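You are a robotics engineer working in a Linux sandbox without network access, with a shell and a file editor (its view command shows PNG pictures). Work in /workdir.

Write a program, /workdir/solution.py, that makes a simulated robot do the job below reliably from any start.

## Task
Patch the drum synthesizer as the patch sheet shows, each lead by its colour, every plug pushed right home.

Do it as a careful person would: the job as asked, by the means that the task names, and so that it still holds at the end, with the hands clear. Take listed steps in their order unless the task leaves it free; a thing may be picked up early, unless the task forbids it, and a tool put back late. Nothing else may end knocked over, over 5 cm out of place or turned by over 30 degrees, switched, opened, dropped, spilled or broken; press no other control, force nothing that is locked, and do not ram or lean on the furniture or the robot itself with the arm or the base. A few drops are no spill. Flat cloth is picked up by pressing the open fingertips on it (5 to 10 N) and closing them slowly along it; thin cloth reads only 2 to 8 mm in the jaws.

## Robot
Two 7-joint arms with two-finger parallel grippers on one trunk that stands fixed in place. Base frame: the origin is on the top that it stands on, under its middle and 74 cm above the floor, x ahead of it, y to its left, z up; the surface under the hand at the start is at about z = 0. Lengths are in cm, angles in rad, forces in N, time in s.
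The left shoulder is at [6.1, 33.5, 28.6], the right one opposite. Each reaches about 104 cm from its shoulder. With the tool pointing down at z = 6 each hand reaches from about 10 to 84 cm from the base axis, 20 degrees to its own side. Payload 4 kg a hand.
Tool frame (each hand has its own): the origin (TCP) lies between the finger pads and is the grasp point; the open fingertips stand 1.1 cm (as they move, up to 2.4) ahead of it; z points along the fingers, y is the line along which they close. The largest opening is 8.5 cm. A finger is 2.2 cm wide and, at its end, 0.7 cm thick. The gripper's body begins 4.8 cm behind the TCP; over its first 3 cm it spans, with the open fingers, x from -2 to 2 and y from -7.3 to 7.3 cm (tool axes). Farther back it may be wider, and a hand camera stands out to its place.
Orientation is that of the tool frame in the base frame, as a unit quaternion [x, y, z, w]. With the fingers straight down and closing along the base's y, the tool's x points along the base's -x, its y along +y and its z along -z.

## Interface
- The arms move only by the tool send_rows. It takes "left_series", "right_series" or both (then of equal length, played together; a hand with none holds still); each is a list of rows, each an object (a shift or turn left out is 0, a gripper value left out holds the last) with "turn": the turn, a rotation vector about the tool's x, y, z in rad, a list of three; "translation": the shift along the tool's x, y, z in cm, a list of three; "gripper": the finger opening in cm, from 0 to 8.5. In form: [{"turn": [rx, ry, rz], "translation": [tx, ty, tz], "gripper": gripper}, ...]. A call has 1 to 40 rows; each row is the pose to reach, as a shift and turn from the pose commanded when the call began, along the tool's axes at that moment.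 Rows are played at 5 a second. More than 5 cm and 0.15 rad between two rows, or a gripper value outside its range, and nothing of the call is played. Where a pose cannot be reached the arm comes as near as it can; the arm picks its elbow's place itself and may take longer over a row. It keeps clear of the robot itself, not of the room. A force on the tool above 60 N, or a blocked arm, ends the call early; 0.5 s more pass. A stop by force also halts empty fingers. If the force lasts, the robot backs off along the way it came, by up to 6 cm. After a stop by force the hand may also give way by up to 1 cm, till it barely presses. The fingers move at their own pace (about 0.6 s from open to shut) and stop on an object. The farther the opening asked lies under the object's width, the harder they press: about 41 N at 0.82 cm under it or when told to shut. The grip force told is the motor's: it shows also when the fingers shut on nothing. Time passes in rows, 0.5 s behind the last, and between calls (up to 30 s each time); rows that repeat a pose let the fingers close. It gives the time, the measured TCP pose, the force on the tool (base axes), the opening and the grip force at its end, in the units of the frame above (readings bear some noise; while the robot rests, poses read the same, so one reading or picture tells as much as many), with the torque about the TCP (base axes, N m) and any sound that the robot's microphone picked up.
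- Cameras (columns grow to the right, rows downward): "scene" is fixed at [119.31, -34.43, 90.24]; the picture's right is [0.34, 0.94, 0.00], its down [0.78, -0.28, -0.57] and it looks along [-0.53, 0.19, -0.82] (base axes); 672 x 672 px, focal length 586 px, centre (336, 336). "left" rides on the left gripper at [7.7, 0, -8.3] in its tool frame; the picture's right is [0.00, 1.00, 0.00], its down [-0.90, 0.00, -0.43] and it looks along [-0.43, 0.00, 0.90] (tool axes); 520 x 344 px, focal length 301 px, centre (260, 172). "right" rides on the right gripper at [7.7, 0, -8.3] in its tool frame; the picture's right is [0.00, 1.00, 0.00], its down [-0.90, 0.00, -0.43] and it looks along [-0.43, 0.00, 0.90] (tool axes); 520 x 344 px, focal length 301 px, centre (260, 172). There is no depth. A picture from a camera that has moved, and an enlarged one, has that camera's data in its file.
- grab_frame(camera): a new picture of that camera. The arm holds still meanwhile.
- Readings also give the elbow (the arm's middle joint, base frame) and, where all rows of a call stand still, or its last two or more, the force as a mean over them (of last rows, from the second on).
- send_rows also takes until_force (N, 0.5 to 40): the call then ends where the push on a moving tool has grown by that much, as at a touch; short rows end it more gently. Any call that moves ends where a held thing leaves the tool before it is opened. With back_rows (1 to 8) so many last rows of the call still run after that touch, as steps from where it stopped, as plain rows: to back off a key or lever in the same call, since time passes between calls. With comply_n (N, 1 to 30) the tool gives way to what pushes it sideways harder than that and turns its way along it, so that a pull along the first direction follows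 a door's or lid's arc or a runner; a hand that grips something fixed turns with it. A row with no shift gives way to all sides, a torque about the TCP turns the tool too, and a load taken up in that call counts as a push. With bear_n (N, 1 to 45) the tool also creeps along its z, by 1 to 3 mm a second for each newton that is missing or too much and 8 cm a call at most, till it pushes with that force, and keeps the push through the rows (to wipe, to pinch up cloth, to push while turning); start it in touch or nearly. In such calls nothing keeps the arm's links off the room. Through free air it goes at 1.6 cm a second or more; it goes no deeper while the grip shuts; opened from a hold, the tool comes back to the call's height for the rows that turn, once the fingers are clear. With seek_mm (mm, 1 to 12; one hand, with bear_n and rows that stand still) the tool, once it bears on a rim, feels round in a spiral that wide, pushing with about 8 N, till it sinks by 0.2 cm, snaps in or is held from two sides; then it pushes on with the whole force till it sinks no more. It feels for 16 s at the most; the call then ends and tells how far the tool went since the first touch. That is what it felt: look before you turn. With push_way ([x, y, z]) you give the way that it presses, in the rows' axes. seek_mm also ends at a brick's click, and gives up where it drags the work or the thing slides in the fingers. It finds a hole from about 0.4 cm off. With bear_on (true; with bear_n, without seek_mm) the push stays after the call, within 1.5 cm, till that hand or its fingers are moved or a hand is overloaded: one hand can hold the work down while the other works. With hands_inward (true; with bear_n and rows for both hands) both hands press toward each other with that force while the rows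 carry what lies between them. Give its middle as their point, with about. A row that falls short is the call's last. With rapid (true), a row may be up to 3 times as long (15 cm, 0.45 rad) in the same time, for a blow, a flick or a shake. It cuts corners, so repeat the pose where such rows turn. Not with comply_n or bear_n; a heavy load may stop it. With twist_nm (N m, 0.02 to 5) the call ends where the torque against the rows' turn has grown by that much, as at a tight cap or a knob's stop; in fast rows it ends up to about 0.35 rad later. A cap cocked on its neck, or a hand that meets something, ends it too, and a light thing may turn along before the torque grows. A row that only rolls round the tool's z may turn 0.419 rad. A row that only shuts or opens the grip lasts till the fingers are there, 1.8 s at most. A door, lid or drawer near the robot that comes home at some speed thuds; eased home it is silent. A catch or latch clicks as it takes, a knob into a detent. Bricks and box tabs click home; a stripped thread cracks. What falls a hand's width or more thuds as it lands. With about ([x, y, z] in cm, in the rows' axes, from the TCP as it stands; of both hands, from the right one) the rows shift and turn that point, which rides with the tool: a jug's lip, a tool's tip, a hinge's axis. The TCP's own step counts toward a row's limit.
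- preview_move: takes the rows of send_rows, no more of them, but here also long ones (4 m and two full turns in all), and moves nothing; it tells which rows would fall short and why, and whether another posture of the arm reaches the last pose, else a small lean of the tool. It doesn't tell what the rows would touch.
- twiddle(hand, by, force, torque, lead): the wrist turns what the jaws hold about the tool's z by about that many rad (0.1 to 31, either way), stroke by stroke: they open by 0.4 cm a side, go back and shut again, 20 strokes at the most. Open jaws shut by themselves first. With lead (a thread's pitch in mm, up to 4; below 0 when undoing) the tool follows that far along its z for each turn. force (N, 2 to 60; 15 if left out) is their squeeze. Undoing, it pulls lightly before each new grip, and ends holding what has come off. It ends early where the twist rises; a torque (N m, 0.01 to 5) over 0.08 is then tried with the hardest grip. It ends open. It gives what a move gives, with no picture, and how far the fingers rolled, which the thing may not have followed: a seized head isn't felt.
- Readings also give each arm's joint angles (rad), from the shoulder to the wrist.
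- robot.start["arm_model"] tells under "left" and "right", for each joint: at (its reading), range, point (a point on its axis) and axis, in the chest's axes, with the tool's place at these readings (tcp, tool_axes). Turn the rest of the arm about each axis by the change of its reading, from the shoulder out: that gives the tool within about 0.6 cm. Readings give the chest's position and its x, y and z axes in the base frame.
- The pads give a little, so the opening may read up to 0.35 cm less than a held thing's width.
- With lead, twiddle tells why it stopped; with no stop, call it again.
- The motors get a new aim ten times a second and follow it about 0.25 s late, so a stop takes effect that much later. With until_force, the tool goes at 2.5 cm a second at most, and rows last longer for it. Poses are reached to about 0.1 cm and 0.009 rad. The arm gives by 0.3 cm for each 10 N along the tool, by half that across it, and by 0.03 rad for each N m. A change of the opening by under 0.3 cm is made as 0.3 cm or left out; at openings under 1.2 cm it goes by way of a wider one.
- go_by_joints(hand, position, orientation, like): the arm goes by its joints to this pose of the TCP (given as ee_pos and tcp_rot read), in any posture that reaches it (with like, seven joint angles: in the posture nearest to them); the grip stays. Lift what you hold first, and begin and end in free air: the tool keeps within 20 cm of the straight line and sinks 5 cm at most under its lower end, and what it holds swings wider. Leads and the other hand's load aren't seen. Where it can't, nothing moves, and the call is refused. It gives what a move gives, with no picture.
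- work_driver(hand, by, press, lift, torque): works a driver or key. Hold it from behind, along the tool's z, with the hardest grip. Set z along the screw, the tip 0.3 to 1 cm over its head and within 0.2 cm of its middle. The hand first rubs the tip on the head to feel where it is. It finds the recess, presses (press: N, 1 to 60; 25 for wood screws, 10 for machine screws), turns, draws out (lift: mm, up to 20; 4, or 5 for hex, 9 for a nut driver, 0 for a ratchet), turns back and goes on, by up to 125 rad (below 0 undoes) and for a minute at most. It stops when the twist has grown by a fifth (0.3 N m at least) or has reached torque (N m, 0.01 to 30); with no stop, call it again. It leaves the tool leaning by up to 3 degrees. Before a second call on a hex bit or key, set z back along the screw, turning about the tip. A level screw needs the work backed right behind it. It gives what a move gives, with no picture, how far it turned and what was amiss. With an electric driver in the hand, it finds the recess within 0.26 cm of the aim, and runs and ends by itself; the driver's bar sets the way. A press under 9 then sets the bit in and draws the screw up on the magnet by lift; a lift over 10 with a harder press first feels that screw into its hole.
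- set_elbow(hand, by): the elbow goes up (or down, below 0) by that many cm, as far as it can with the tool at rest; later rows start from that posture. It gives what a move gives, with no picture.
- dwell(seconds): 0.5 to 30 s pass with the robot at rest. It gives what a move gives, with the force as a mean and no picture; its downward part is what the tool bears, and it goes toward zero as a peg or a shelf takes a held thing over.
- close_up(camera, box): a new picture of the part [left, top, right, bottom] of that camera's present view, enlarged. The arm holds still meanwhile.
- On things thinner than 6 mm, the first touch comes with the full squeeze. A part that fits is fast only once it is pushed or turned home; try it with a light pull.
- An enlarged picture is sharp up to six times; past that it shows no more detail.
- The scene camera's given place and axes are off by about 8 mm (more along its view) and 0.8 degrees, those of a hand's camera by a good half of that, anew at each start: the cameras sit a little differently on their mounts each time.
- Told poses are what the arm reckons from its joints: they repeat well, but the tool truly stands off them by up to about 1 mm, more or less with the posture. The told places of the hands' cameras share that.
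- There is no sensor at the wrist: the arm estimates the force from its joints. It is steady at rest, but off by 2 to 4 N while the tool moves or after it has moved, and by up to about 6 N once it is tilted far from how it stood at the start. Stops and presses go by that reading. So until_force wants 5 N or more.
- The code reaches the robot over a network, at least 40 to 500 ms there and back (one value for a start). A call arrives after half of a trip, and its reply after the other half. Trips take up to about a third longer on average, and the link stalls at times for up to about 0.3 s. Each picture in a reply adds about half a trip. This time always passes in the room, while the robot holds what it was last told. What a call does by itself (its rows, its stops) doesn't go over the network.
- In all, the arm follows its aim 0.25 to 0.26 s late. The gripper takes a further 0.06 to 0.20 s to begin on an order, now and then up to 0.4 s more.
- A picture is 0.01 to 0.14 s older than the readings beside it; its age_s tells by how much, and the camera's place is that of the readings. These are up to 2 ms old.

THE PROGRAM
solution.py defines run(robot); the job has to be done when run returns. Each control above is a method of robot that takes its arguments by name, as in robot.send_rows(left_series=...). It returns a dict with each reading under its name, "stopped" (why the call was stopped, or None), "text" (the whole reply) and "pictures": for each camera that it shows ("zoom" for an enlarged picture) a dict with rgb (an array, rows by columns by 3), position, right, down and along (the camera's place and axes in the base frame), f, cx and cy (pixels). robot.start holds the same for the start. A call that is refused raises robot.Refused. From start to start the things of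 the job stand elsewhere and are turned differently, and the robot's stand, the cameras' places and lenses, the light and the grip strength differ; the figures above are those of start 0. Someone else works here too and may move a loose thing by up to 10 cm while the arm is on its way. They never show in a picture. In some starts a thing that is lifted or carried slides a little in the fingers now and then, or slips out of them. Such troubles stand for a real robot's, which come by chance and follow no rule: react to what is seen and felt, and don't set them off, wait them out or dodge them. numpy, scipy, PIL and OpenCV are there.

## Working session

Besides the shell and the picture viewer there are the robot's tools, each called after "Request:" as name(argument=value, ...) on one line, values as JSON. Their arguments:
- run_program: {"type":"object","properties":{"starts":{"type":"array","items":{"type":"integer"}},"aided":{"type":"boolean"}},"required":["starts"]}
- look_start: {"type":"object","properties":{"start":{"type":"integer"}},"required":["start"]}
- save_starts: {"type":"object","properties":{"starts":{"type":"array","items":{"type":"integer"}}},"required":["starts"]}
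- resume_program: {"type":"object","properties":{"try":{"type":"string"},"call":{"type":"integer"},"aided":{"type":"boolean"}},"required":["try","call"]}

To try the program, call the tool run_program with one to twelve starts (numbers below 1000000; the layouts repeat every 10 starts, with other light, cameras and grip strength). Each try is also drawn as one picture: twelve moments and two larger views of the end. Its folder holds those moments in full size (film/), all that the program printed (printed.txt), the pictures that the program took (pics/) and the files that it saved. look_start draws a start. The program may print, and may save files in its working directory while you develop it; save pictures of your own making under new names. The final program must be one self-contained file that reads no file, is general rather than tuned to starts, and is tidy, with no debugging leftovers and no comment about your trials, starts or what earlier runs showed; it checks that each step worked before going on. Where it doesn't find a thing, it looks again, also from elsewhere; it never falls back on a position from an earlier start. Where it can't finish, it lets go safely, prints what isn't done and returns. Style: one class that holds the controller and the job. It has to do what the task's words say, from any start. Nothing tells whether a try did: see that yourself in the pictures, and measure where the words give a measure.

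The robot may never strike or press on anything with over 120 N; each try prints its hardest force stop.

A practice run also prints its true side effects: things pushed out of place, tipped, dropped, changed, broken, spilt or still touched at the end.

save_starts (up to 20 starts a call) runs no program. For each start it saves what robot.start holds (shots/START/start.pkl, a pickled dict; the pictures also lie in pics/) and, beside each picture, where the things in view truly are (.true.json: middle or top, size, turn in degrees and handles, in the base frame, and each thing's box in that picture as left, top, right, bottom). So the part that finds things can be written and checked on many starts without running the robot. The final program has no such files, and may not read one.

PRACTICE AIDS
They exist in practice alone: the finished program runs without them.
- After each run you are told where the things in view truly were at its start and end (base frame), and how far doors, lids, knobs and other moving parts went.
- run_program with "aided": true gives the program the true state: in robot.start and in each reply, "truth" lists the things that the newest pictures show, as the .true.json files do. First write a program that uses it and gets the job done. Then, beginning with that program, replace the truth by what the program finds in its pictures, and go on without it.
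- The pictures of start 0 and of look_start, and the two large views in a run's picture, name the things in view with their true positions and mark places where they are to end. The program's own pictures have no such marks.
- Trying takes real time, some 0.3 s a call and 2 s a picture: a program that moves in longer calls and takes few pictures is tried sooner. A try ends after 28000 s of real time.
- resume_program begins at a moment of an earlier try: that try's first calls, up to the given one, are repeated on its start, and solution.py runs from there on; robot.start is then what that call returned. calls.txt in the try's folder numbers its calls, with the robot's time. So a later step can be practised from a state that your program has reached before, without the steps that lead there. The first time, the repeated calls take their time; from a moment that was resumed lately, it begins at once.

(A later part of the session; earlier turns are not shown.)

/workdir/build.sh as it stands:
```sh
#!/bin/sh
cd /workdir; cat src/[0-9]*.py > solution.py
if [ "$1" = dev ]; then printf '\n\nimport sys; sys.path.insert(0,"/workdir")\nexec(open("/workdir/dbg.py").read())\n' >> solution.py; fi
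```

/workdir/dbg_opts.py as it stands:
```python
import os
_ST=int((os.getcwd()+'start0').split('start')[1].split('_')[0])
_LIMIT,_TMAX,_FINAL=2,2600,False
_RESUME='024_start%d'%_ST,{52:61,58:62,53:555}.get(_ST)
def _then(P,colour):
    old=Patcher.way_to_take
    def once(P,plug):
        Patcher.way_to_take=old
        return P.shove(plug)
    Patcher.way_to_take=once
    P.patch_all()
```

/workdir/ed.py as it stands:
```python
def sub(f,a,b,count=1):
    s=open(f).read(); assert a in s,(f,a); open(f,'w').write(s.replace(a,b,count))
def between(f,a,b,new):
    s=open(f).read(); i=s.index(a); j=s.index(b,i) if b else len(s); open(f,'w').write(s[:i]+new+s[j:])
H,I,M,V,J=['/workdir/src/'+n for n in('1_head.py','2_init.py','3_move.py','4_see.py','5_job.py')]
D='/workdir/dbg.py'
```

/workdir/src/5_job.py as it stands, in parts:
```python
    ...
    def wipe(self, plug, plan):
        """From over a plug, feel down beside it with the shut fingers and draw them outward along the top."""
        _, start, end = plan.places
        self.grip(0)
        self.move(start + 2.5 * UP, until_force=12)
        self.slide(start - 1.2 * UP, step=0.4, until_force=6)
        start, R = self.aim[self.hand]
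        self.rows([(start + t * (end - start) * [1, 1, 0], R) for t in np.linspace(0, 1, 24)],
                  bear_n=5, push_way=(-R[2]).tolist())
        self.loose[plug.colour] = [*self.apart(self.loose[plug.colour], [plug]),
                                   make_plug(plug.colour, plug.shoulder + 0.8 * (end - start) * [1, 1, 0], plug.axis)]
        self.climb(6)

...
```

View /tmp/m.png

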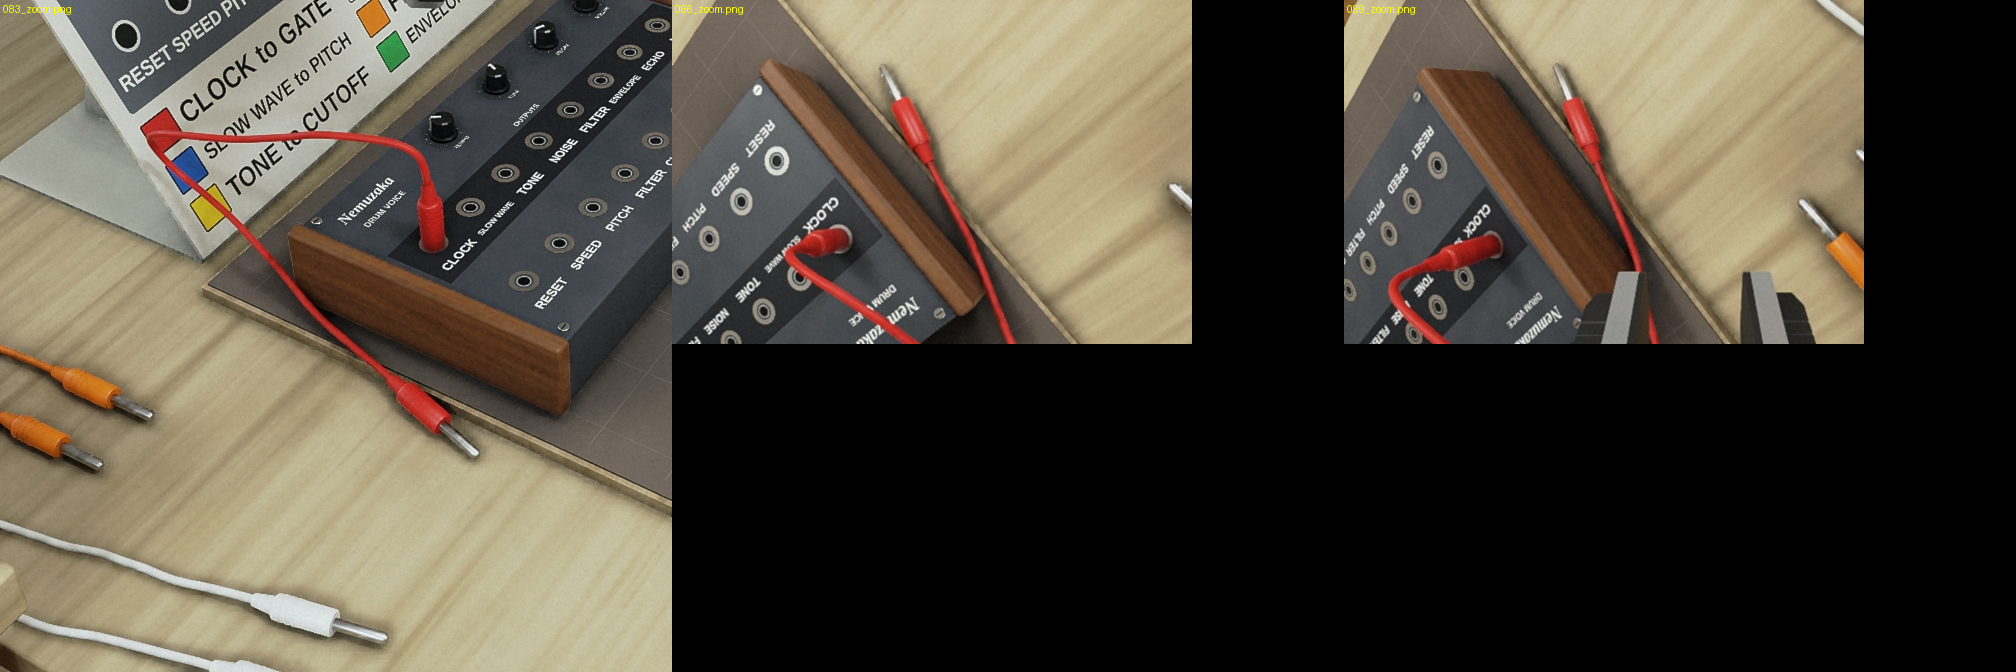

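```bash
cd /workdir && python3 - <<'E'
from ed import *
sub(J,"for t in np.linspace(0, 1, 24)],","for t in np.linspace(0, 1, 40) ** 1.6],")
E
./build.sh dev
```

```text
(no output)
```

Request:
resume_program(try="024_start58", call=62)

```text
start 58: the program ran to its end; ended at 277 s after 81 calls; force stops 0; side effects: none; picture: runs/031_start58/film.png
truly, at the start (base frame, cm): red jack lead middle [60.2, -45.6, 0.3]; red jack plug middle [72.2, -36.6, 0.7], turned 135.0 degrees; red jack plug middle [69.2, -33.6, 0.7], turned 135.0 degrees; blue jack lead middle [25.0, 13.7, 1.4]; blue jack plug middle [37.0, 22.7, 1.8], turned 135.0 degrees; blue jack plug middle [34.0, 25.7, 1.8], turned 135.0 degrees; yellow jack lead middle [39.1, -0.5, 1.4]; yellow jack plug middle [51.1, 8.5, 1.8], turned 135.0 degrees; yellow jack plug middle [48.2, 11.5, 1.8], turned 135.0 degrees; white jack lead middle [79.6, -49.3, 0.3]; white jack plug middle [89.3, -37.9, 0.7], turned 147.0 degrees; white jack plug middle [85.8, -35.6, 0.7], turned 147.0 degrees; orange jack lead middle [58.5, -58.7, 0.3]; orange jack plug middle [70.1, -49.2, 0.7], turned 137.0 degrees; orange jack plug middle [67.0, -46.3, 0.7], turned 137.0 degrees; green jack lead middle [32.1, 6.6, 1.4]
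truly, at the end (base frame, cm): red jack lead middle [65.0, -20.3, 10.9]; red jack plug middle [65.6, -26.1, 7.5], turned -165.0 degrees; red jack plug middle [56.7, -8.1, 7.5], turned -46.0 degrees; blue jack lead middle [25.0, 13.7, 1.4]; blue jack plug middle [37.0, 22.7, 1.8], turned 135.0 degrees; blue jack plug middle [34.0, 25.7, 1.8], turned 135.0 degrees; yellow jack lead middle [39.1, -0.5, 1.4]; yellow jack plug middle [51.1, 8.5, 1.8], turned 135.0 degrees; yellow jack plug middle [48.1, 11.5, 1.8], turned 135.0 degrees; white jack lead middle [79.6, -49.3, 0.3]; white jack plug middle [89.3, -37.9, 0.7], turned 147.0 degrees; white jack plug middle [85.8, -35.6, 0.7], turned 147.0 degrees; orange jack lead middle [58.5, -58.7, 0.3]; orange jack plug middle [70.1, -49.2, 0.7], turned 137.0 degrees; orange jack plug middle [67.0, -46.3, 0.7], turned 137.0 degrees; green jack lead middle [32.1, 6.6, 1.4]
The red lead: the plug has to be taken anew.
```

```bash
cd /workdir; cut -c1-170 runs/031_start58/log.txt | head -30
```

```text
  65   104 ===== red 1  [-20.6  -2.   -6. ]@255,0 s0.98
  65   104    route vias 1
  70   112 examine [-20.5  -2.3  -6. ]@258,-6 s1.06 off 0.3 cable 15 
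  70   112 grasp right cost 4.6 tilt 0 skew -48 roll -30 open 0.0 at 99 q [-0.2  0.8  0.   0.9 -0.5  1.4 -0. ]
  72   123 wipe
  75   128    stop touch 6    [-19.4   0.4  -2.9] w0.00
  76   137    bear5 None    [-26.6   0.4  -4.1] w0.00
  81   150 examine [-22.   -3.3  -6. ]@252,-3 s1.08 off 4.2 cable 9 
  81   150 grasp right cost 2.1 tilt 14 skew 2 roll -16 open 2.7 at 2 q [-0.1  1.  -0.   0.6 -0.4  1.6  0.7]
  89   166   held b73 s2.36 B[-0.33  2.43] y-0.00 sc0.53 w1.32 | exp b72 s2.13 B[-0.05  2.43] 
  91   171   held b72 s2.59 B[-0.51  2.43] y-0.00 sc0.54 w1.32 | exp b73 s2.36 B[-0.33  2.43] 
          >> The red lead: the plug has to be taken anew.
  92   174 lay_down
  94   182 letgo [-27.  -2.  -4.] 273
 100   191 ===== red 1  [-28.4  -4.9  -6. ]@239,0 s1.00
 104   196 examine [-28.1  -5.1  -6. ]@239,-0 s1.08 off 0.4 cable 9 
 104   196 grasp right cost 0.2 tilt 24 skew 0 roll 0 open 2.4 at 1 q [-0.   0.8 -0.   1.1 -0.1  0.8  0.3]
 112   210   held b64 s1.67 B[0.34 2.43] y-0.00 sc0.52 w1.32 | exp b66 s1.50 B[0.55 2.43] 
 114   216   held b67 s1.82 B[0.06 2.43] y-0.00 sc0.60 w1.32 | exp b64 s1.67 B[0.34 2.43] 
 114   216 stand_up
 123   232   held b34 s1.85 B[0.05 2.43] y-0.00 sc0.57 w1.32 | exp b28 s1.82 B[0.06 2.43] 
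 123   232 insert 13 yaw 0 cost 1.0
 127   240   held b38 s1.86 B[0.13 2.43] y-0.00 sc0.58 w1.32 | exp b34 s1.85 B[0.05 2.43] 
 129   244    stop touch 6  tip -0.27  [ 7.1 -3.2  6.6] w1.32
 130   256    bear15 stopped in row 3 (right hand): it sank and bears again, or is held from two sides; the commanded pose is now t  tip -1.94 z? [ 7.  -3.2  4.9] w1.32
 131   259    bear20 None  tip -2.12 z? [ 6.9 -3.3  4.7] w1.32
 132   261    bear28 None snap tip -3.13 z? [ 6.9 -3.2  3.7] w1.32
 133   263    bear32 None  tip -3.15 z? [ 6.9 -3.2  3.7] w1.32
 134   265    bear2 None  tip -3.16 z? [ 6.8 -3.2  3.7] w1.32
 134   265 letgo [ 7. -3.  4.] 359
```

```bash
cd /workdir && echo "_LIMIT,_TMAX,_FINAL,_RESUME=99,2600,False,None" > dbg_opts.py && ./build.sh dev && rm -rf old/src_032 && cp -r src old/src_032
```

```text
(no output)
```

Request:
run_program(starts=[60,61,62,63,64,65,66,67,68,69])

```text
start 60: the program ran to its end; ended at 1198 s after 629 calls; force stops 0; side effects: none; picture: runs/032_start60/film.png
truly, at the start (base frame, cm): red jack lead middle [68.1, -39.9, 0.3]; red jack plug middle [80.9, -32.0, 0.7], turned 134.0 degrees; red jack plug middle [78.0, -28.9, 0.7], turned 134.0 degrees; blue jack lead middle [25.0, 13.7, 1.4]; blue jack plug middle [37.0, 22.7, 1.8], turned 135.0 degrees; blue jack plug middle [34.0, 25.7, 1.8], turned 135.0 degrees; yellow jack lead middle [39.1, -0.5, 1.4]; yellow jack plug middle [51.1, 8.5, 1.8], turned 135.0 degrees; yellow jack plug middle [48.2, 11.5, 1.8], turned 135.0 degrees; white jack lead middle [75.3, -40.8, 0.8]; white jack plug middle [89.7, -37.2, 0.7], turned 112.0 degrees; white jack plug middle [88.1, -33.3, 0.7], turned 112.0 degrees; orange jack lead middle [61.2, -58.5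, 0.3]; orange jack plug middle [71.3, -47.4, 0.7], turned 146.0 degrees; orange jack plug middle [67.9, -45.1, 0.7], turned 146.0 degrees; green jack lead middle [32.1, 6.6, 1.4]
truly, at the end (base frame, cm): red jack lead middle [62.0, -21.1, 10.1]; red jack plug middle [56.7, -8.2, 7.5], turned 148.0 degrees; red jack plug middle [65.4, -26.2, 7.5], turned 3.0 degrees; blue jack lead middle [57.0, -16.8, 10.5]; blue jack plug middle [64.6, -16.3, 7.5], turned -9.0 degrees; blue jack plug middle [62.8, -23.5, 7.5], turned -166.0 degrees; yellow jack lead middle [67.2, -13.4, 15.0]; yellow jack plug middle [60.1, -20.7, 7.5], turned -166.0 degrees; yellow jack plug middle [59.3, -10.9, 7.5], turned -45.0 degrees; white jack lead middle [62.6, -22.4, 9.1]; white jack plug middle [57.4, -18.1, 7.5], turned 136.0 degrees; white jack plug middle [62.0, -13.6, 7.5], turned -170.0 degrees; orange jack lead middle [62.7, -11.3, 9.9]; orange jack plug middle [54.0, -5.4, 7.5], turned -128.0 degrees; orange jack plug middle [54.8, -15.4, 7.5], turned -118.0 degrees; green jack lead middle [59.7, -10.4, 8.1]
All leads are patched.

start 61: the program ran to its end; ended at 1789 s after 955 calls; force stops 0; side effects: none; picture: runs/032_start61/film.png
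truly, at the start (base frame, cm): red jack lead middle [84.6, 5.4, 0.4]; red jack plug middle [86.9, 20.3, 0.7], turned 179.0 degrees; red jack plug middle [82.7, 20.2, 0.7], turned 179.0 degrees; blue jack lead middle [17.9, 23.2, 1.4]; blue jack plug middle [20.1, 38.0, 1.8], turned 180.0 degrees; blue jack plug middle [15.9, 38.1, 1.8], turned 180.0 degrees; yellow jack lead middle [37.9, 23.1, 1.4]; yellow jack plug middle [40.1, 37.9, 1.8], turned 180.0 degrees; yellow jack plug middle [35.9, 37.9, 1.8], turned 180.0 degrees; white jack lead middle [96.4, -5.0, 0.3]; white jack plug middle [100.9, 9.3, 0.7], turned 171.0 degrees; white jack plug middle [96.8, 10.0, 0.7], turned 171.0 degrees; orange jack lead middle [89.7, 13.9, 0.3]; orange jack plug middle [98.7, 25.0, 0.7], turned 153.0 degrees; orange jack plug middle [96.0, 28.3, 0.7], turned 149.0 degrees; green jack lead middle [27.9, 23.1, 1.4]
truly, at the end (base frame, cm): red jack lead middle [69.8, 30.3, 10.4]; red jack plug middle [55.9, 29.9, 7.5], turned 139.0 degrees; red jack plug middle [74.8, 23.4, 7.5], turned -90.0 degrees; blue jack lead middle [68.2, 19.6, 9.6]; blue jack plug middle [67.3, 29.8, 7.5], turned -45.0 degrees; blue jack plug middle [71.0, 23.4, 7.5], turned -166.0 degrees; yellow jack lead middle [56.9, 22.3, 10.1]; yellow jack plug middle [67.2, 23.4, 7.5], turned 47.0 degrees; yellow jack plug middle [59.7, 29.9, 7.5], turned 176.0 degrees; white jack lead middle [68.0, 20.5, 16.4]; white jack plug middle [63.5, 29.8, 7.5], turned -164.0 degrees; white jack plug middle [63.4, 23.4, 7.5], turned -135.0 degrees; orange jack lead middle [52.9, 20.0, 9.8]; orange jack plug middle [52.1, 29.9, 7.5], turned -149.0 degrees; orange jack plug middle [59.6, 23.5, 7.5], turned 158.0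 degrees; green jack lead middle [47.5, 20.7, 11.5]
truly, parts that move: drum synthesizer tune knob turns from 0 (shut) to 270 (open) degrees: 160 at the start, 160 to 160 on the way, 160 at the end; drum synthesizer volume knob turns from 0 (shut) to 270 (open) degrees: 130 at the start, 130 to 130.1 on the way, 130.1 at the end; drum synthesizer tempo knob turns from 0 (shut) to 270 (open) degrees: 100 at the start, 100 to 100 on the way, 100 at the end; drum synthesizer decay knob turns from 0 (shut) to 270 (open) degrees: 70 at the start, 70 to 70 on the way, 70 at the end
The white lead: the arm met something.
The white lead: the fingers did not close on the cable.
The white lead: the fingers did not close on the cable.
The white lead: the plug slipped out of the fingers.
The blue lead: it is out of reach.
The white lead: the plug has to be taken anew.
All leads are patched.

start 62: the program ran to its end; ended at 1833 s after 1076 calls; force stops 0; side effects: none; picture: runs/032_start62/film.png
truly, at the start (base frame, cm): red jack lead middle [60.2, -52.7, 0.3]; red jack plug middle [72.2, -43.6, 0.7], turned 135.0 degrees; red jack plug middle [69.2, -40.7, 0.7], turned 135.0 degrees; blue jack lead middle [26.4, 9.5, 1.4]; blue jack plug middle [38.7, 18.1, 1.8], turned 133.0 degrees; blue jack plug middle [35.8, 21.2, 1.8], turned 133.0 degrees; yellow jack lead middle [40.1, -5.2, 1.4]; yellow jack plug middle [52.4, 3.5, 1.8], turned 133.0 degrees; yellow jack plug middle [49.5, 6.6, 1.8], turned 133.0 degrees; white jack lead middle [78.6, -49.4, 0.3]; white jack plug middle [83.0, -35.0, 0.7], turned 171.0 degrees; white jack plug middle [78.8, -34.4, 0.7], turned 171.0 degrees; orange jack lead middle [60.9, -61.6, 0.3]; orange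 jack plug middle [73.9, -54.1, 0.7], turned 128.0 degrees; orange jack plug middle [71.3, -50.7, 0.7], turned 128.0 degrees; green jack lead middle [33.3, 2.2, 1.4]
truly, at the end (base frame, cm): red jack lead middle [76.2, -55.1, -1.9]; blue jack lead middle [67.3, -28.5, 11.5]; blue jack plug middle [73.2, -26.2, 7.4], turned -158.0 degrees; blue jack plug middle [72.5, -33.7, 7.4], turned 39.0 degrees; yellow jack lead middle [61.1, -30.6, 9.3]; yellow jack plug middle [67.1, -21.8, 7.4], turned -155.0 degrees; yellow jack plug middle [69.4, -31.4, 7.4], turned -118.0 degrees; white jack lead middle [67.2, -21.1, 18.8]; white jack plug middle [70.2, -24.0, 7.4], turned -52.0 degrees; white jack plug middle [66.4, -29.2, 7.4], turned -142.0 degrees; orange jack lead middle [70.4, -23.1, 8.9]; orange jack plug middle [61.0, -17.3, 7.5], turned 158.0 degrees; orange jack plug middle [63.3, -26.9, 7.4], turned -151.0 degrees; green jack lead middle [55.7, -19.3, 9.7]; green jack plug middle [57.9, -15.0, 7.5], turned -146.0 degrees; green jack plug middle [60.2, -24.7, 7.4], turned -43.0 degrees
truly, parts that move: drum synthesizer tempo knob turns from 0 (shut) to 270 (open) degrees: 100 at the start, 100 to 100 on the way, 100 at the end
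The red lead: the hand met something.
The red lead: the fingers did not close on the barrel.
The red lead: the arm fell short.
The red lead: no plug was found within reach.
The white lead: no plug was found within reach.
The white lead: no plug was found within reach.
The white lead: the plug has to be taken anew.
The red lead: no plug was found within reach.
The red lead: no plug was found within reach.
The red lead: the hand met something.
The red lead: no plug was found within reach.
The red lead: no plug was found within reach.
The red lead: no plug was found within reach.
The red lead: no plug was found within reach.
The red lead: no plug was found within reach.
Not done: red.

start 63: the program ran to its end; ended at 1214 s after 619 calls; force stops 0; side effects: none; picture: runs/032_start63/film.png
truly, at the start (base frame, cm): red jack lead middle [71.5, -46.5, 0.3]; red jack plug middle [84.8, -42.1, 0.7], turned 101.0 degrees; red jack plug middle [84.0, -37.9, 0.7], turned 101.0 degrees; blue jack lead middle [28.7, 4.0, 1.4]; blue jack plug middle [40.9, 12.9, 1.8], turned 134.0 degrees; blue jack plug middle [37.9, 15.9, 1.8], turned 134.0 degrees; yellow jack lead middle [42.7, -10.3, 1.4]; yellow jack plug middle [54.8, -1.4, 1.8], turned 134.0 degrees; yellow jack plug middle [51.9, 1.6, 1.8], turned 134.0 degrees; white jack lead middle [65.5, -73.0, 0.3]; white jack plug middle [78.1, -64.8, 0.7], turned 131.0 degrees; white jack plug middle [75.3, -61.6, 0.7], turned 131.0 degrees; orange jack lead middle [68.9, -62.7, 0.3]; orange jack plug middle [80.5, -52.8, 0.7], turned 145.0 degrees; orange jack plug middle [77.1, -50.4, 0.7], turned 145.0 degrees; green jack lead middle [35.7, -3.1, 1.4]
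truly, at the end (base frame, cm): red jack lead middle [69.9, -26.4, 9.9]; red jack plug middle [68.8, -36.2, 7.5], turned -159.0 degrees; red jack plug middle [60.2, -18.1, 7.5], turned -124.0 degrees; blue jack lead middle [75.0, -29.1, 10.1]; blue jack plug middle [68.1, -26.3, 7.5], turned -18.0 degrees; blue jack plug middle [66.2, -33.5, 7.5], turned -42.0 degrees; yellow jack lead middle [62.9, -31.8, 9.0]; yellow jack plug middle [63.5, -30.8, 7.5], turned 127.0 degrees; yellow jack plug middle [62.8, -20.9, 7.5], turned -166.0 degrees; white jack lead middle [64.5, -29.9, 10.4]; white jack plug middle [65.4, -23.6, 7.5], turned -73.0 degrees; white jack plug middle [60.9, -28.0, 7.5], turned -43.0 degrees; orange jack lead middle [66.1, -22.4, 9.4]; orange jack plug middle [57.5, -15.4, 7.5], turned 150.0 degrees; orange jack plug middle [58.2, -25.3, 7.5], turned -129.0 degrees; green jack lead middle [56.2, -24.7, 11.9]
All leads are patched.

start 64: the program ran to its end; ended at 2222 s after 915 calls; force stops 0; side effects: none; picture: runs/032_start64/film.png
truly, at the start (base frame, cm): red jack lead middle [70.8, -63.3, 0.3]; red jack plug middle [82.8, -54.3, 0.7], turned 135.0 degrees; red jack plug middle [79.8, -51.3, 0.7], turned 135.0 degrees; blue jack lead middle [37.3, -1.3, 1.4]; blue jack plug middle [49.4, 7.5, 1.8], turned 134.0 degrees; blue jack plug middle [46.5, 10.5, 1.8], turned 134.0 degrees; yellow jack lead middle [51.2, -15.7, 1.4]; yellow jack plug middle [63.4, -6.9, 1.8], turned 134.0 degrees; yellow jack plug middle [60.4, -3.9, 1.8], turned 134.0 degrees; white jack lead middle [87.8, -61.5, 0.3]; white jack plug middle [94.0, -47.6, 0.7], turned 164.0 degrees; white jack plug middle [89.8, -46.8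, 0.7], turned 164.0 degrees; orange jack lead middle [84.5, -74.2, 0.4]; orange jack plug middle [91.8, -61.1, 0.7], turned 159.0 degrees; orange jack plug middle [87.9, -59.5, 0.7], turned 160.0 degrees; green jack lead middle [44.3, -8.5, 1.4]
truly, at the end (base frame, cm): red jack lead middle [68.4, -35.0, 8.9]; red jack plug middle [76.9, -42.1, 7.5], turned -162.0 degrees; red jack plug middle [68.6, -23.8, 7.5], turned -67.0 degrees; blue jack lead middle [73.2, -31.5, 12.2]; blue jack plug middle [76.4, -32.2, 7.5], turned -44.0 degrees; blue jack plug middle [74.3, -39.3, 7.5], turned -44.0 degrees; yellow jack lead middle [65.4, -32.2, 13.9]; yellow jack plug middle [71.7, -36.6, 7.5], turned 75.0 degrees; yellow jack plug middle [71.2, -26.6, 7.5], turned 60.0 degrees; white jack lead middle [71.4, -30.8, 11.0]; white jack plug middle [69.1, -33.7, 7.5], turned -69.0 degrees; white jack plug middle [73.8, -29.4, 7.5], turned -22.0 degrees; orange jack lead middle [73.9, -27.1, 8.7]; orange jack plug middle [66.0, -21.1, 7.5], turned -156.0 degrees; orange jack plug middle [66.5, -31.0, 7.5], turned -151.0 degrees; green jack lead middle [59.1, -27.5, 12.0]
The orange lead: the fingers did not close on the barrel.
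The white lead: the plug slipped out of the fingers.
The white lead: something is under the fingers.
All leads are patched.

start 65: the program ran to its end; ended at 1294 s after 652 calls; force stops 0; side effects: none; picture: runs/032_start65/film.png
truly, at the start (base frame, cm): red jack lead middle [54.7, -50.9, 0.3]; red jack plug middle [66.8, -42.0, 0.7], turned 134.0 degrees; red jack plug middle [63.9, -39.0, 0.7], turned 134.0 degrees; blue jack lead middle [25.0, 13.7, 1.4]; blue jack plug middle [37.0, 22.7, 1.8], turned 135.0 degrees; blue jack plug middle [34.0, 25.7, 1.8], turned 135.0 degrees; yellow jack lead middle [39.1, -0.5, 1.4]; yellow jack plug middle [51.1, 8.5, 1.8], turned 135.0 degrees; yellow jack plug middle [48.2, 11.5, 1.8], turned 135.0 degrees; white jack lead middle [68.7, -60.7, 0.4]; white jack plug middle [79.6, -50.4, 0.7], turned 141.0 degrees; white jack plug middle [76.3, -47.7, 0.7], turned 141.0 degrees; orange jack lead middle [76.9, -46.0, 0.3]; orange jack plug middle [87.2, -35.1, 0.7], turned 145.0 degrees; orange jack plug middle [83.8, -32.7, 0.7], turned 145.0 degrees; green jack lead middle [32.1, 6.6, 1.4]
truly, at the end (base frame, cm): red jack lead middle [67.6, -17.5, 9.8]; red jack plug middle [56.7, -8.1, 7.5], turned 150.0 degrees; red jack plug middle [65.6, -26.1, 7.5], turned -154.0 degrees; blue jack lead middle [71.3, -22.7, 11.3]; blue jack plug middle [64.7, -16.2, 7.5], turned -15.0 degrees; blue jack plug middle [62.9, -23.4, 7.5], turned -15.0 degrees; yellow jack lead middle [52.6, -16.9, 10.7]; yellow jack plug middle [60.2, -20.7, 7.5], turned -97.0 degrees; yellow jack plug middle [59.3, -10.8, 7.6], turned -42.0 degrees; white jack lead middle [56.4, -21.0, 9.4]; white jack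 plug middle [62.0, -13.5, 7.5], turned -167.0 degrees; white jack plug middle [57.5, -18.0, 7.5], turned 2.0 degrees; orange jack lead middle [62.7, -11.2, 10.0]; orange jack plug middle [54.0, -5.4, 7.5], turned -153.0 degrees; orange jack plug middle [54.8, -15.3, 7.5], turned -118.0 degrees; green jack lead middle [46.1, -11.0, 9.1]
The white lead: the arm fell short.
All leads are patched.

start 66: the program ran to its end; ended at 1438 s after 674 calls; force stops 0; side effects: none; picture: runs/032_start66/film.png
truly, at the start (base frame, cm): red jack lead middle [63.5, -42.3, 0.3]; red jack plug middle [75.5, -33.4, 0.7], turned 134.0 degrees; red jack plug middle [72.6, -30.4, 0.7], turned 134.0 degrees; blue jack lead middle [25.0, 13.7, 1.4]; blue jack plug middle [37.0, 22.7, 1.8], turned 135.0 degrees; blue jack plug middle [34.0, 25.7, 1.8], turned 135.0 degrees; yellow jack lead middle [39.1, -0.5, 1.4]; yellow jack plug middle [51.1, 8.5, 1.8], turned 135.0 degrees; yellow jack plug middle [48.2, 11.5, 1.8], turned 135.0 degrees; white jack lead middle [71.4, -57.6, 0.4]; white jack plug middle [82.7, -47.7, 0.8], turned 139.0 degrees; white jack plug middle [79.1, -44.7, 0.7], turned 142.0 degrees; orange jack lead middle [81.2, -49.3, 0.3]; orange jack plug middle [87.6, -35.7, 0.7], turned 163.0 degrees; orange jack plug middle [83.6, -34.4, 0.7], turned 163.0 degrees; green jack lead middle [32.1, 6.6, 1.4]
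truly, at the end (base frame, cm): red jack lead middle [64.4, -20.5, 9.5]; red jack plug middle [65.6, -26.1, 7.5], turned -166.0 degrees; red jack plug middle [56.7, -8.1, 7.5], turned -79.0 degrees; blue jack lead middle [56.6, -17.4, 14.2]; blue jack plug middle [64.8, -16.2, 7.5], turned -15.0 degrees; blue jack plug middle [63.0, -23.4, 7.5], turned -166.0 degrees; yellow jack lead middle [52.5, -15.5, 12.4]; yellow jack plug middle [60.3, -20.7, 7.5], turned -117.0 degrees; yellow jack plug middle [59.4, -10.8, 7.5], turned -42.0 degrees; white jack lead middle [56.7, -22.4, 10.5]; white jack plug middle [62.1, -13.5, 7.5], turned 13.0 degrees; white jack plug middle [57.6, -18.0, 7.5], turned 4.0 degrees; orange jack lead middle [62.8, -11.0, 10.7]; orange jack plug middle [54.1, -5.4, 7.5], turned 163.0 degrees; orange jack plug middle [54.9, -15.3, 7.5], turned -120.0 degrees; green jack lead middle [49.2, -13.6, 9.2]
The white lead: the arm fell short.
All leads are patched.

start 67: the program ran to its end; ended at 1056 s after 588 calls; force stops 0; side effects: none; picture: runs/032_start67/film.png
truly, at the start (base frame, cm): red jack lead middle [60.2, -52.7, 0.3]; red jack plug middle [72.2, -43.6, 0.7], turned 135.0 degrees; red jack plug middle [69.2, -40.7, 0.7], turned 135.0 degrees; blue jack lead middle [25.9, 7.8, 1.4]; blue jack plug middle [38.0, 16.7, 1.8], turned 135.0 degrees; blue jack plug middle [35.0, 19.7, 1.8], turned 135.0 degrees; yellow jack lead middle [40.0, -6.5, 1.4]; yellow jack plug middle [52.1, 2.5, 1.8], turned 135.0 degrees; yellow jack plug middle [49.1, 5.5, 1.8], turned 135.0 degrees; white jack lead middle [79.6, -53.6, 0.3]; white jack plug middle [89.4, -42.4, 0.7], turned 149.0 degrees; white jack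 plug middle [85.9, -39.9, 0.7], turned 145.0 degrees; orange jack lead middle [75.3, -63.2, 0.4]; orange jack plug middle [81.0, -49.2, 0.7], turned 158.0 degrees; orange jack plug middle [77.2, -48.5, 0.7], turned 164.0 degrees; green jack lead middle [33.0, 0.7, 1.4]
truly, at the end (base frame, cm): red jack lead middle [65.4, -26.8, 9.8]; red jack plug middle [66.4, -32.2, 7.5], turned -166.0 degrees; red jack plug middle [57.5, -14.2, 7.5], turned -77.0 degrees; blue jack lead middle [60.1, -31.8, 9.8]; blue jack plug middle [65.5, -22.3, 7.5], turned -164.0 degrees; blue jack plug middle [63.7, -29.5, 7.5], turned -169.0 degrees; yellow jack lead middle [52.5, -22.7, 10.8]; yellow jack plug middle [61.0, -26.8, 7.5], turned 117.0 degrees; yellow jack plug middle [60.2, -16.9, 7.5], turned -12.0 degrees; white jack lead middle [65.9, -28.6, 13.7]; white jack plug middle [58.3, -24.1, 7.5], turned 120.0 degrees; white jack plug middle [62.9, -19.6, 7.5], turned -165.0 degrees; orange jack lead middle [52.5, -22.4, 11.9]; orange jack plug middle [54.8, -11.5, 7.5], turned -60.0 degrees; orange jack plug middle [55.6, -21.4, 7.5], turned 0.0 degrees; green jack lead middle [46.8, -17.5, 10.1]
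All leads are patched.

start 68: the program ran to its end; ended at 1264 s after 614 calls; force stops 0; side effects: none; picture: runs/032_start68/film.png
truly, at the start (base frame, cm): red jack lead middle [60.2, -45.6, 0.3]; red jack plug middle [72.2, -36.6, 0.7], turned 135.0 degrees; red jack plug middle [69.2, -33.6, 0.7], turned 135.0 degrees; blue jack lead middle [25.0, 13.7, 1.4]; blue jack plug middle [37.0, 22.7, 1.8], turned 135.0 degrees; blue jack plug middle [34.0, 25.7, 1.8], turned 135.0 degrees; yellow jack lead middle [39.1, -0.5, 1.4]; yellow jack plug middle [51.1, 8.5, 1.8], turned 135.0 degrees; yellow jack plug middle [48.2, 11.5, 1.8], turned 135.0 degrees; white jack lead middle [79.6, -49.3, 0.3]; white jack plug middle [89.3, -37.9, 0.7], turned 147.0 degrees; white jack plug middle [85.8, -35.6, 0.7], turned 147.0 degrees; orange jack lead middle [58.5, -58.7, 0.3]; orange jack plug middle [70.1, -49.2, 0.7], turned 137.0 degrees; orange jack plug middle [67.0, -46.3, 0.7], turned 137.0 degrees; green jack lead middle [32.1, 6.6, 1.4]
truly, at the end (base frame, cm): red jack lead middle [64.3, -20.6, 9.3]; red jack plug middle [65.6, -26.1, 7.5], turned -165.0 degrees; red jack plug middle [56.7, -8.1, 7.5], turned -63.0 degrees; blue jack lead middle [57.3, -20.1, 10.5]; blue jack plug middle [64.7, -16.2, 7.5], turned -12.0 degrees; blue jack plug middle [62.9, -23.4, 7.5], turned -122.0 degrees; yellow jack lead middle [58.6, -12.0, 11.4]; yellow jack plug middle [60.2, -20.7, 7.5], turned -180.0 degrees; yellow jack plug middle [59.4, -10.8, 7.5], turned -151.0 degrees; white jack lead middle [60.8, -22.7, 9.3]; white jack plug middle [57.5, -18.0, 7.5], turned 15.0 degrees; white jack plug middle [62.1, -13.5, 7.5],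 turned -168.0 degrees; orange jack lead middle [48.0, -11.8, 18.0]; orange jack plug middle [54.0, -5.4, 7.5], turned -17.0 degrees; orange jack plug middle [54.8, -15.4, 7.5], turned -147.0 degrees; green jack lead middle [50.8, -7.5, 11.0]
The red lead: the plug has to be taken anew.
All leads are patched.

start 69: the program ran to its end; ended at 1148 s after 625 calls; force stops 0; side effects: none; picture: runs/032_start69/film.png
truly, at the start (base frame, cm): red jack lead middle [89.2, 14.9, 0.3]; red jack plug middle [89.0, 29.8, 0.7], turned -172.0 degrees; red jack plug middle [84.8, 29.4, 0.7], turned -171.0 degrees; blue jack lead middle [17.7, 23.4, 1.4]; yellow jack lead middle [37.8, 23.5, 1.4]; yellow jack plug middle [39.8, 38.4, 1.8], turned -180.0 degrees; white jack lead middle [100.3, 18.7, 0.3]; white jack plug middle [101.2, 33.7, 0.7], turned -175.0 degrees; white jack plug middle [97.0, 33.3, 0.7], turned -175.0 degrees; orange jack lead middle [87.3, 3.2, 0.4]; orange jack plug middle [88.9, 18.1, 0.7], turned -178.0 degrees; orange jack plug middle [84.7, 18.0, 0.7], turned -178.0 degrees; green jack lead middle [27.8, 23.5, 1.4]; green jack plug middle [29.8, 38.4, 1.8], turned -180.0 degrees; green jack plug middle [25.6, 38.3, 1.8], turned -180.0 degrees; drum synthesizer volume knob middle [48.5, 18.5, 7.5], turned to 130.0 degrees (shut 0.0, open 270.0)
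truly, at the end (base frame, cm): red jack lead middle [63.4, 21.8, 11.5]; red jack plug middle [55.6, 30.5, 7.5], turned 134.0 degrees; red jack plug middle [74.6, 24.2, 7.5], turned -124.0 degrees; blue jack lead middle [62.2, 22.4, 14.7]; blue jack plug middle [67.0, 30.6, 7.5], turned 180.0 degrees; blue jack plug middle [70.8, 24.2, 7.5], turned -165.0 degrees; yellow jack lead middle [59.3, 20.9, 9.2]; yellow jack plug middle [67.0, 24.2, 7.5], turned 89.0 degrees; yellow jack plug middle [59.4, 30.5, 7.5], turned -179.0 degrees; white jack lead middle [63.1, 22.6, 11.3]; white jack plug middle [63.2, 24.2, 7.5], turned 136.0 degrees; white jack plug middle [63.2, 30.6, 7.5], turned -135.0 degrees; orange jack lead middle [56.2, 25.4, 10.7]; orange jack plug middle [51.8, 30.6, 7.5], turned -1.0 degrees; orange jack plug middle [59.4, 24.1, 7.5], turned 151.0 degrees; green jack lead middle [49.9, 20.3, 10.5]
truly, parts that move: drum synthesizer volume knob turns from 0 (shut) to 270 (open) degrees: 130 at the start, 130 to 130 on the way, 130 at the end; drum synthesizer tempo knob turns from 0 (shut) to 270 (open) degrees: 100 at the start, 100 to 100 on the way, 100 at the end; drum synthesizer tune knob turns from 0 (shut) to 270 (open) degrees: 160 at the start, 160 to 160 on the way, 160 at the end; drum synthesizer decay knob turns from 0 (shut) to 270 (open) degrees: 70 at the start, 70 to 70 on the way, 70 at the end
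All leads are patched.
```

```bash
cd /workdir; ls runs | tail -10; for s in 60 61 62 63 64 65 66 67 68 69; do echo "## $s"; grep -E 'GAPS|INSPECT|PROUD|END|reseat|hoist|wipe' runs/032_start$s/log.txt | cut -c1-140; done
```

```text
032_start60
032_start61
032_start62
032_start63
032_start64
032_start65
032_start66
032_start67
032_start68
032_start69
## 60
 626  1192 GAPS {}
 626  1192 INSPECT 12 {0: 'z?', 1: 'z?', 2: 'z?', 3: 'z?', 4: 'z?', 5: 'z?', 10: 'z?', 11: 'z?', 12: 'z?', 13: 'z?', 14: 'z?', 15: 'z?'}
 626  1192 PROUD set()
 629  1198 END 12 cpu 30
## 61
 467   860 hoist
 948  1772 GAPS {0: -0.1}
 948  1772 INSPECT 12 {0: 'z?', 1: 'z?', 2: 'z?', 3: 'z?', 4: 'z?', 5: 'z?', 10: 'z?', 11: 'z?', 12: 'z?', 13: 'z?', 14: 'z?', 15: 'z?'}
 948  1772 PROUD set()
 955  1789 END 12 cpu 56
## 62
 102   169 hoist
 707  1199 hoist
 902  1573 hoist
1073  1829 GAPS {1: -0.1}
1073  1829 INSPECT 12 {1: 'z?', 2: 'z?', 3: 'z?', 4: 'z?', 5: 'z?', 10: 'z?', 11: 'z?', 12: 'z?', 14: 'z?', 15: 'z?'}
1073  1829 PROUD set()
1076  1833 END 10 cpu 80
## 63
 613  1197 GAPS {}
 613  1197 INSPECT 12 {0: 'z?', 1: 'z?', 2: 'z?', 3: 'z?', 4: 'z?', 5: 'z?', 10: 'z?', 11: 'z?', 12: 'z?', 13: 'z?', 14: 'z?', 15: 'z?'}
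 613  1197 PROUD set()
 619  1214 END 12 cpu 32
## 64
 392   900 hoist
 909  2202 GAPS {}
 909  2202 INSPECT 12 {0: 'z?', 1: 'z?', 2: 'z?', 3: 'z?', 4: 'z?', 5: 'z?', 10: 'z?', 11: 'z?', 12: 'z?', 13: 'z?', 14: 'z?', 15: 'z?'}
 909  2202 PROUD set()
 915  2222 END 12 cpu 44
## 65
 613  1219 GAPS {2: 0.2, 12: 0.1}
 613  1219 INSPECT 12 {0: 'z?', 1: 'z?', 2: 'z?', 3: 'z?', 4: 'z?', 5: 'z?', 10: 'z?', 11: 'z?', 12: 'z?', 13: 'z?', 14: 'z?', 15: 'z?'}
 613  1219 PROUD {2}
 613  1219 reseat
 649  1288 GAPS {12: 0.1}
 649  1288 INSPECT 12 {0: 'z?', 1: 'z?', 2: 'z?', 3: 'z?', 4: 'z?', 5: 'z?', 10: 'z?', 11: 'z?', 12: 'z?', 13: 'z?', 14: 'z?', 15: 'z?'}
 649  1288 PROUD set()
 652  1294 END 12 cpu 36
## 66
  68   142 wipe
 591  1270 GAPS {10: 0.3}
 591  1270 INSPECT 12 {0: 'z?', 1: 'z?', 2: 'z?', 3: 'z?', 4: 'z?', 5: 'z?', 10: 'z?', 11: 'z?', 12: 'z?', 13: 'z?', 14: 'z?', 15: 'z?'}
 591  1270 PROUD {10}
 591  1270 reseat
 627  1340 GAPS {10: 0.35}
 627  1340 INSPECT 12 {0: 'z?', 1: 'z?', 2: 'z?', 3: 'z?', 4: 'z?', 5: 'z?', 10: 'z?', 11: 'z?', 12: 'z?', 13: 'z?', 14: 'z?', 15: 'z?'}
 627  1340 PROUD {10}
 627  1340 reseat
 671  1430 GAPS {}
 671  1430 INSPECT 12 {0: 'z?', 1: 'z?', 2: 'z?', 3: 'z?', 4: 'z?', 5: 'z?', 10: 'z?', 11: 'z?', 12: 'z?', 13: 'z?', 14: 'z?', 15: 'z?'}
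 671  1430 PROUD set()
 674  1438 END 12 cpu 37
## 67
  69   120 wipe
 585  1051 GAPS {}
 585  1051 INSPECT 12 {0: 'z?', 1: 'z?', 2: 'z?', 3: 'z?', 4: 'z?', 5: 'z?', 10: 'z?', 11: 'z?', 12: 'z?', 13: 'z?', 14: 'z?', 15: 'z?'}
 585  1051 PROUD set()
 588  1056 END 12 cpu 31
## 68
 611  1257 GAPS {}
 611  1257 INSPECT 12 {0: 'z?', 1: 'z?', 2: 'z?', 3: 'z?', 4: 'z?', 5: 'z?', 10: 'z?', 11: 'z?', 12: 'z?', 13: 'z?', 14: 'z?', 15: 'z?'}
 611  1257 PROUD set()
 614  1264 END 12 cpu 31
## 69
 622  1143 GAPS {}
 622  1143 INSPECT 12 {0: 'z?', 1: 'z?', 2: 'z?', 3: 'z?', 4: 'z?', 5: 'z?', 10: 'z?', 11: 'z?', 12: 'z?', 13: 'z?', 14: 'z?', 15: 'z?'}
 622  1143 PROUD set()
 625  1148 END 12 cpu 39
```

```bash
cd /workdir && sed -n 1,110p runs/032_start62/log.txt | cut -c1-180 | grep -v bear
```

```text
   2     3 rest
   4     9 rest
   9    20 adjust 0.017 [16, 14] [ 59.15 -19.24   6.7 ] 133.34 {'scene': array([ 0.09,  0.12, -1.5 ,  0.57,  0.09,  0.09]), 'right': array([ 0.07,  0.02,  0.28,  0.06,  0.08, -0.01
  11    26 adjust 0.018 [16, 14, 15] [ 58.99 -19.57   6.7 ] 133.30 {'scene': array([ 0.06,  0.08, -1.37,  0.67,  0.04,  0.13]), 'right': array([ 0.27,  0.06,  0.27, -0.24,  0.33,  
  13    29 adjust 0.015 [16, 14, 15, 11] [ 59.   -19.56   6.7 ] 133.30 {'scene': array([ 0.06,  0.08, -1.37,  0.67,  0.04,  0.13]), 'right': array([ 0.29,  0.04,  0.26, -0.28,  0.2
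  15    33 adjust 0.015 [16, 14, 15, 11, 16] [ 58.99 -19.57   6.7 ] 133.31 {'scene': array([ 0.06,  0.08, -1.37,  0.67,  0.04,  0.12]), 'right': array([ 0.29, -0.  ,  0.26, -0.35, 
  23    33 ===== red 0 free [-26.7   5.9  -6. ]@271,0 s1.00 [-22.5   6.1  -6. ]@271,0 s1.00
  27    40 examine [-26.5   6.   -6. ]@272,0 s1.10 off 0.2 cable 4 
  27    40 grasp right cost 0.1 tilt 30 skew 0 roll 0 open 2.4 at 2 q [-0.4  0.9 -0.   1.3 -0.7  0.9  1.6]
  35    51   held b60 s1.41 B[0.17 2.43] y0.00 sc0.54 w1.33 | exp b60 s1.50 B[0.24 2.43] 
  37    56   held b61 s1.48 B[0.08 2.43] y0.00 sc0.61 w1.33 | exp b60 s1.41 B[0.17 2.43] 
  37    56 stand_up
  47    74   held b22 s1.49 B[-0.06  2.43] y0.00 sc0.56 w1.33 | exp b24 s1.48 B[0.08 2.43] 
  47    74 insert 0 yaw 332 cost 0.3
  51    80   held b23 s1.48 B[-0.17  2.43] y0.00 sc0.51 w1.33 | exp b22 s1.49 B[-0.06  2.43] 
  53    85    stop touch 6  tip -1.15  [-12.4   2.8   5.5] w1.33
  57    93 letgo [-12.   3.   4.] 331
  62   101 ===== red 1  [-21.1  -3.7  -6. ]@253,0 s1.00
  62   101    route vias 1
  67   108 examine [-21.2  -3.9  -6. ]@253,-5 s1.08 off 0.1 cable 14 
  67   108 grasp right cost 5.4 tilt 40 skew 71 roll -0 open 3.3 at 15 q [-0.5  1.  -0.3  0.7 -0.4  1.7  2. ]
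  72   123    stop touch 12    [-18.6  11.6   1.3] w3.37
          >> The red lead: the hand met something.
  77   129 ===== red 1  [-21.4  -3.8  -6. ]@254,0 s1.00
  82   137 examine [-21.4  -3.8  -6. ]@252,-5 s1.09 off 0.0 cable 10 
  82   137 grasp right cost 3.8 tilt 18 skew 16 roll -16 open 3.5 at 2 q [-0.2  1.1  0.3  0.3 -0.7  1.8  0.9]
          >> The red lead: the fingers did not close on the barrel.
  92   162 rest
  97   169 TRACK moved [0.01 0.   0.  ] 0.0
  99   169 STOCK 1
 102   169 ===== red 1  [-20.9  -4.1  -6. ]@262,0 s1.00
 102   169 hoist
 102   169 insert 0 yaw 17 cost 0.7
 111   192    FORCE 16 after leap [-12.   4.  22.]
          >> The red lead: the arm fell short.
 112   193 lay_down
 113   196    FORCE 14 after leap [-17.  -9.  10.]
 114   199    FORCE 23 after leap [-12.   4.  21.]
 115   200    stop touch 6    [-12.3   3.8  20.8] w1.09
 121   204 TRACK moved [ 5.91 -6.79  0.  ] 3.3
 128   204 ===== orange 0 free [-26.1  13.1  -6. ]@260,0 s1.00 [-21.8  12.4  -6. ]@261,0 s1.00
 132   212 examine [-21.6  12.4  -6. ]@261,1 s1.12 off 0.3 cable 4 
 132   212 grasp right cost 0.2 tilt 25 skew 0 roll 0 open 2.4 at 1 q [-0.5  0.9 -0.   1.2 -0.5  0.9  1.4]
 140   222   held b65 s1.44 B[0.51 2.43] y0.00 sc0.56 w1.33 | exp b66 s1.50 B[0.55 2.43] 
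 142   227   held b67 s1.58 B[0.29 2.43] y0.00 sc0.59 w1.33 | exp b65 s1.44 B[0.51 2.43] 
 142   227 stand_up
 152   244   held b30 s1.64 B[0.2  2.43] y0.00 sc0.61 w1.33 | exp b30 s1.58 B[0.29 2.43] 
 152   244 insert 4 yaw 328 cost 0.3
 156   251   held b31 s1.52 B[0.23 2.43] y0.00 sc0.52 w1.33 | exp b30 s1.64 B[0.2  2.43] 
 158   254    stop touch 6  tip -0.20  [2.9 2.7 6.5] w1.33
 162   264 letgo [3. 3. 4.] 329
 167   272 ===== orange 1  [-26.4  11.7  -6. ]@192,0 s0.95
 167   272    route vias 1
 172   279 examine [-26.   11.7  -5.8]@186,-11 s1.05 off 0.4 cable 10 
 172   279 grasp right cost 0.2 tilt 19 skew 0 roll -0 open 2.4 at 2 q [-0.2  0.9  0.   1.1  0.2  0.8 -0.6]
 180   290   held b62 s1.29 B[0.31 2.43] y-0.00 sc0.52 w1.36 | exp b60 s1.50 B[0.24 2.43] 
 182   295   held b61 s1.36 B[0.21 2.43] y-0.00 sc0.53 w1.36 | exp b62 s1.29 B[0.31 2.43] 
 182   295 stand_up
 192   313   held b23 s1.48 B[0.07 2.43] y0.00 sc0.59 w1.33 | exp b26 s1.36 B[0.21 2.43] 
 192   313 insert 14 yaw 328 cost 0.5
 196   320   held b24 s1.52 B[-0.05  2.43] y0.00 sc0.50 w1.33 | exp b23 s1.48 B[0.07 2.43] 
 198   323    stop touch 6  tip -0.23  [10.4 -3.8  6.5] w1.33
 203   335 letgo [10. -4.  4.] 328
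 213   346 ===== green 2 free [ 39.8 -14.6  -4.9]@267,0 s1.00 [ 44.  -14.9  -4.9]@267,0 s1.00
 217   355 examine [ 39.6 -14.6  -4.8]@267,2 s1.14 off 0.3 cable 4 
 217   355 grasp right cost 0.2 tilt 26 skew 0 roll 0 open 2.4 at 1 q [ 0.9  0.6  0.   1.9  0.2  0.3 -0.3]
 225   364   held b63 s1.53 B[0.45 2.43] y0.00 sc0.53 w1.33 | exp b66 s1.50 B[0.55 2.43] 
 227   369   held b65 s1.62 B[0.28 2.43] y0.00 sc0.52 w1.33 | exp b63 s1.53 B[0.45 2.43] 
 227   369 stand_up
 239   388   held b29 s1.63 B[0.18 2.43] y0.00 sc0.51 w1.33 | exp b30 s1.62 B[0.28 2.43] 
 239   388 insert 15 yaw 343 cost 0.4
 244   395   held b31 s1.67 B[0.06 2.43] y0.00 sc0.52 w1.33 | exp b29 s1.63 B[0.18 2.43] 
 246   400    stop touch 6  tip -1.14  [14.6 -3.5  5.6] w1.33
 250   408 letgo [14. -3.  4.] 344
 255   418 ===== green 3  [ 38.4 -10.4  -4.9]@322,0 s0.98
 255   418    route vias 1
 260   423 examine [ 38.2 -10.3  -4.9]@323,-6 s1.12 off 0.2 cable 13 
 260   423 grasp right cost 0.5 tilt 18 skew -4 roll 8 open 2.7 at 1 q [ 0.7  0.6 -0.   1.8 -0.4  0.5  1.3]
 268   433   held b67 s1.51 B[0.38 2.43] y0.00 sc0.52 w1.45 | exp b66 s1.50 B[0.55 2.43] 
 270   438   held b69 s1.66 B[0.22 2.43] y0.00 sc0.49 w1.45 | exp b67 s1.51 B[0.38 2.43] 
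 270   438 stand_up
 282   457   held b26 s1.70 B[0.11 2.43] y0.00 sc0.51 w1.33 | exp b29 s1.66 B[0.22 2.43] 
 282   457 insert 5 yaw 358 cost 0.9
 287   465   held b25 s1.80 B[-0.06  2.43] y0.00 sc0.50 w1.33 | exp b26 s1.70 B[0.11 2.43] 
 292   475 letgo [7. 3. 4.] 359
 294   480    stop touch 8    [ 6.8  3.2 10.4] w2.40
 296   487    stop touch 12    [16.2  2.7  5.5] w2.40
 297   492    stop touch 8    [15.6  2.9 13. ] w2.40
 307   509 ===== yellow 4 free [ 34.1 -14.4  -4.9]@268,0 s0.95 [ 29.8 -14.1  -4.9]@267,0 s0.95
 307   509    route vias 1
```

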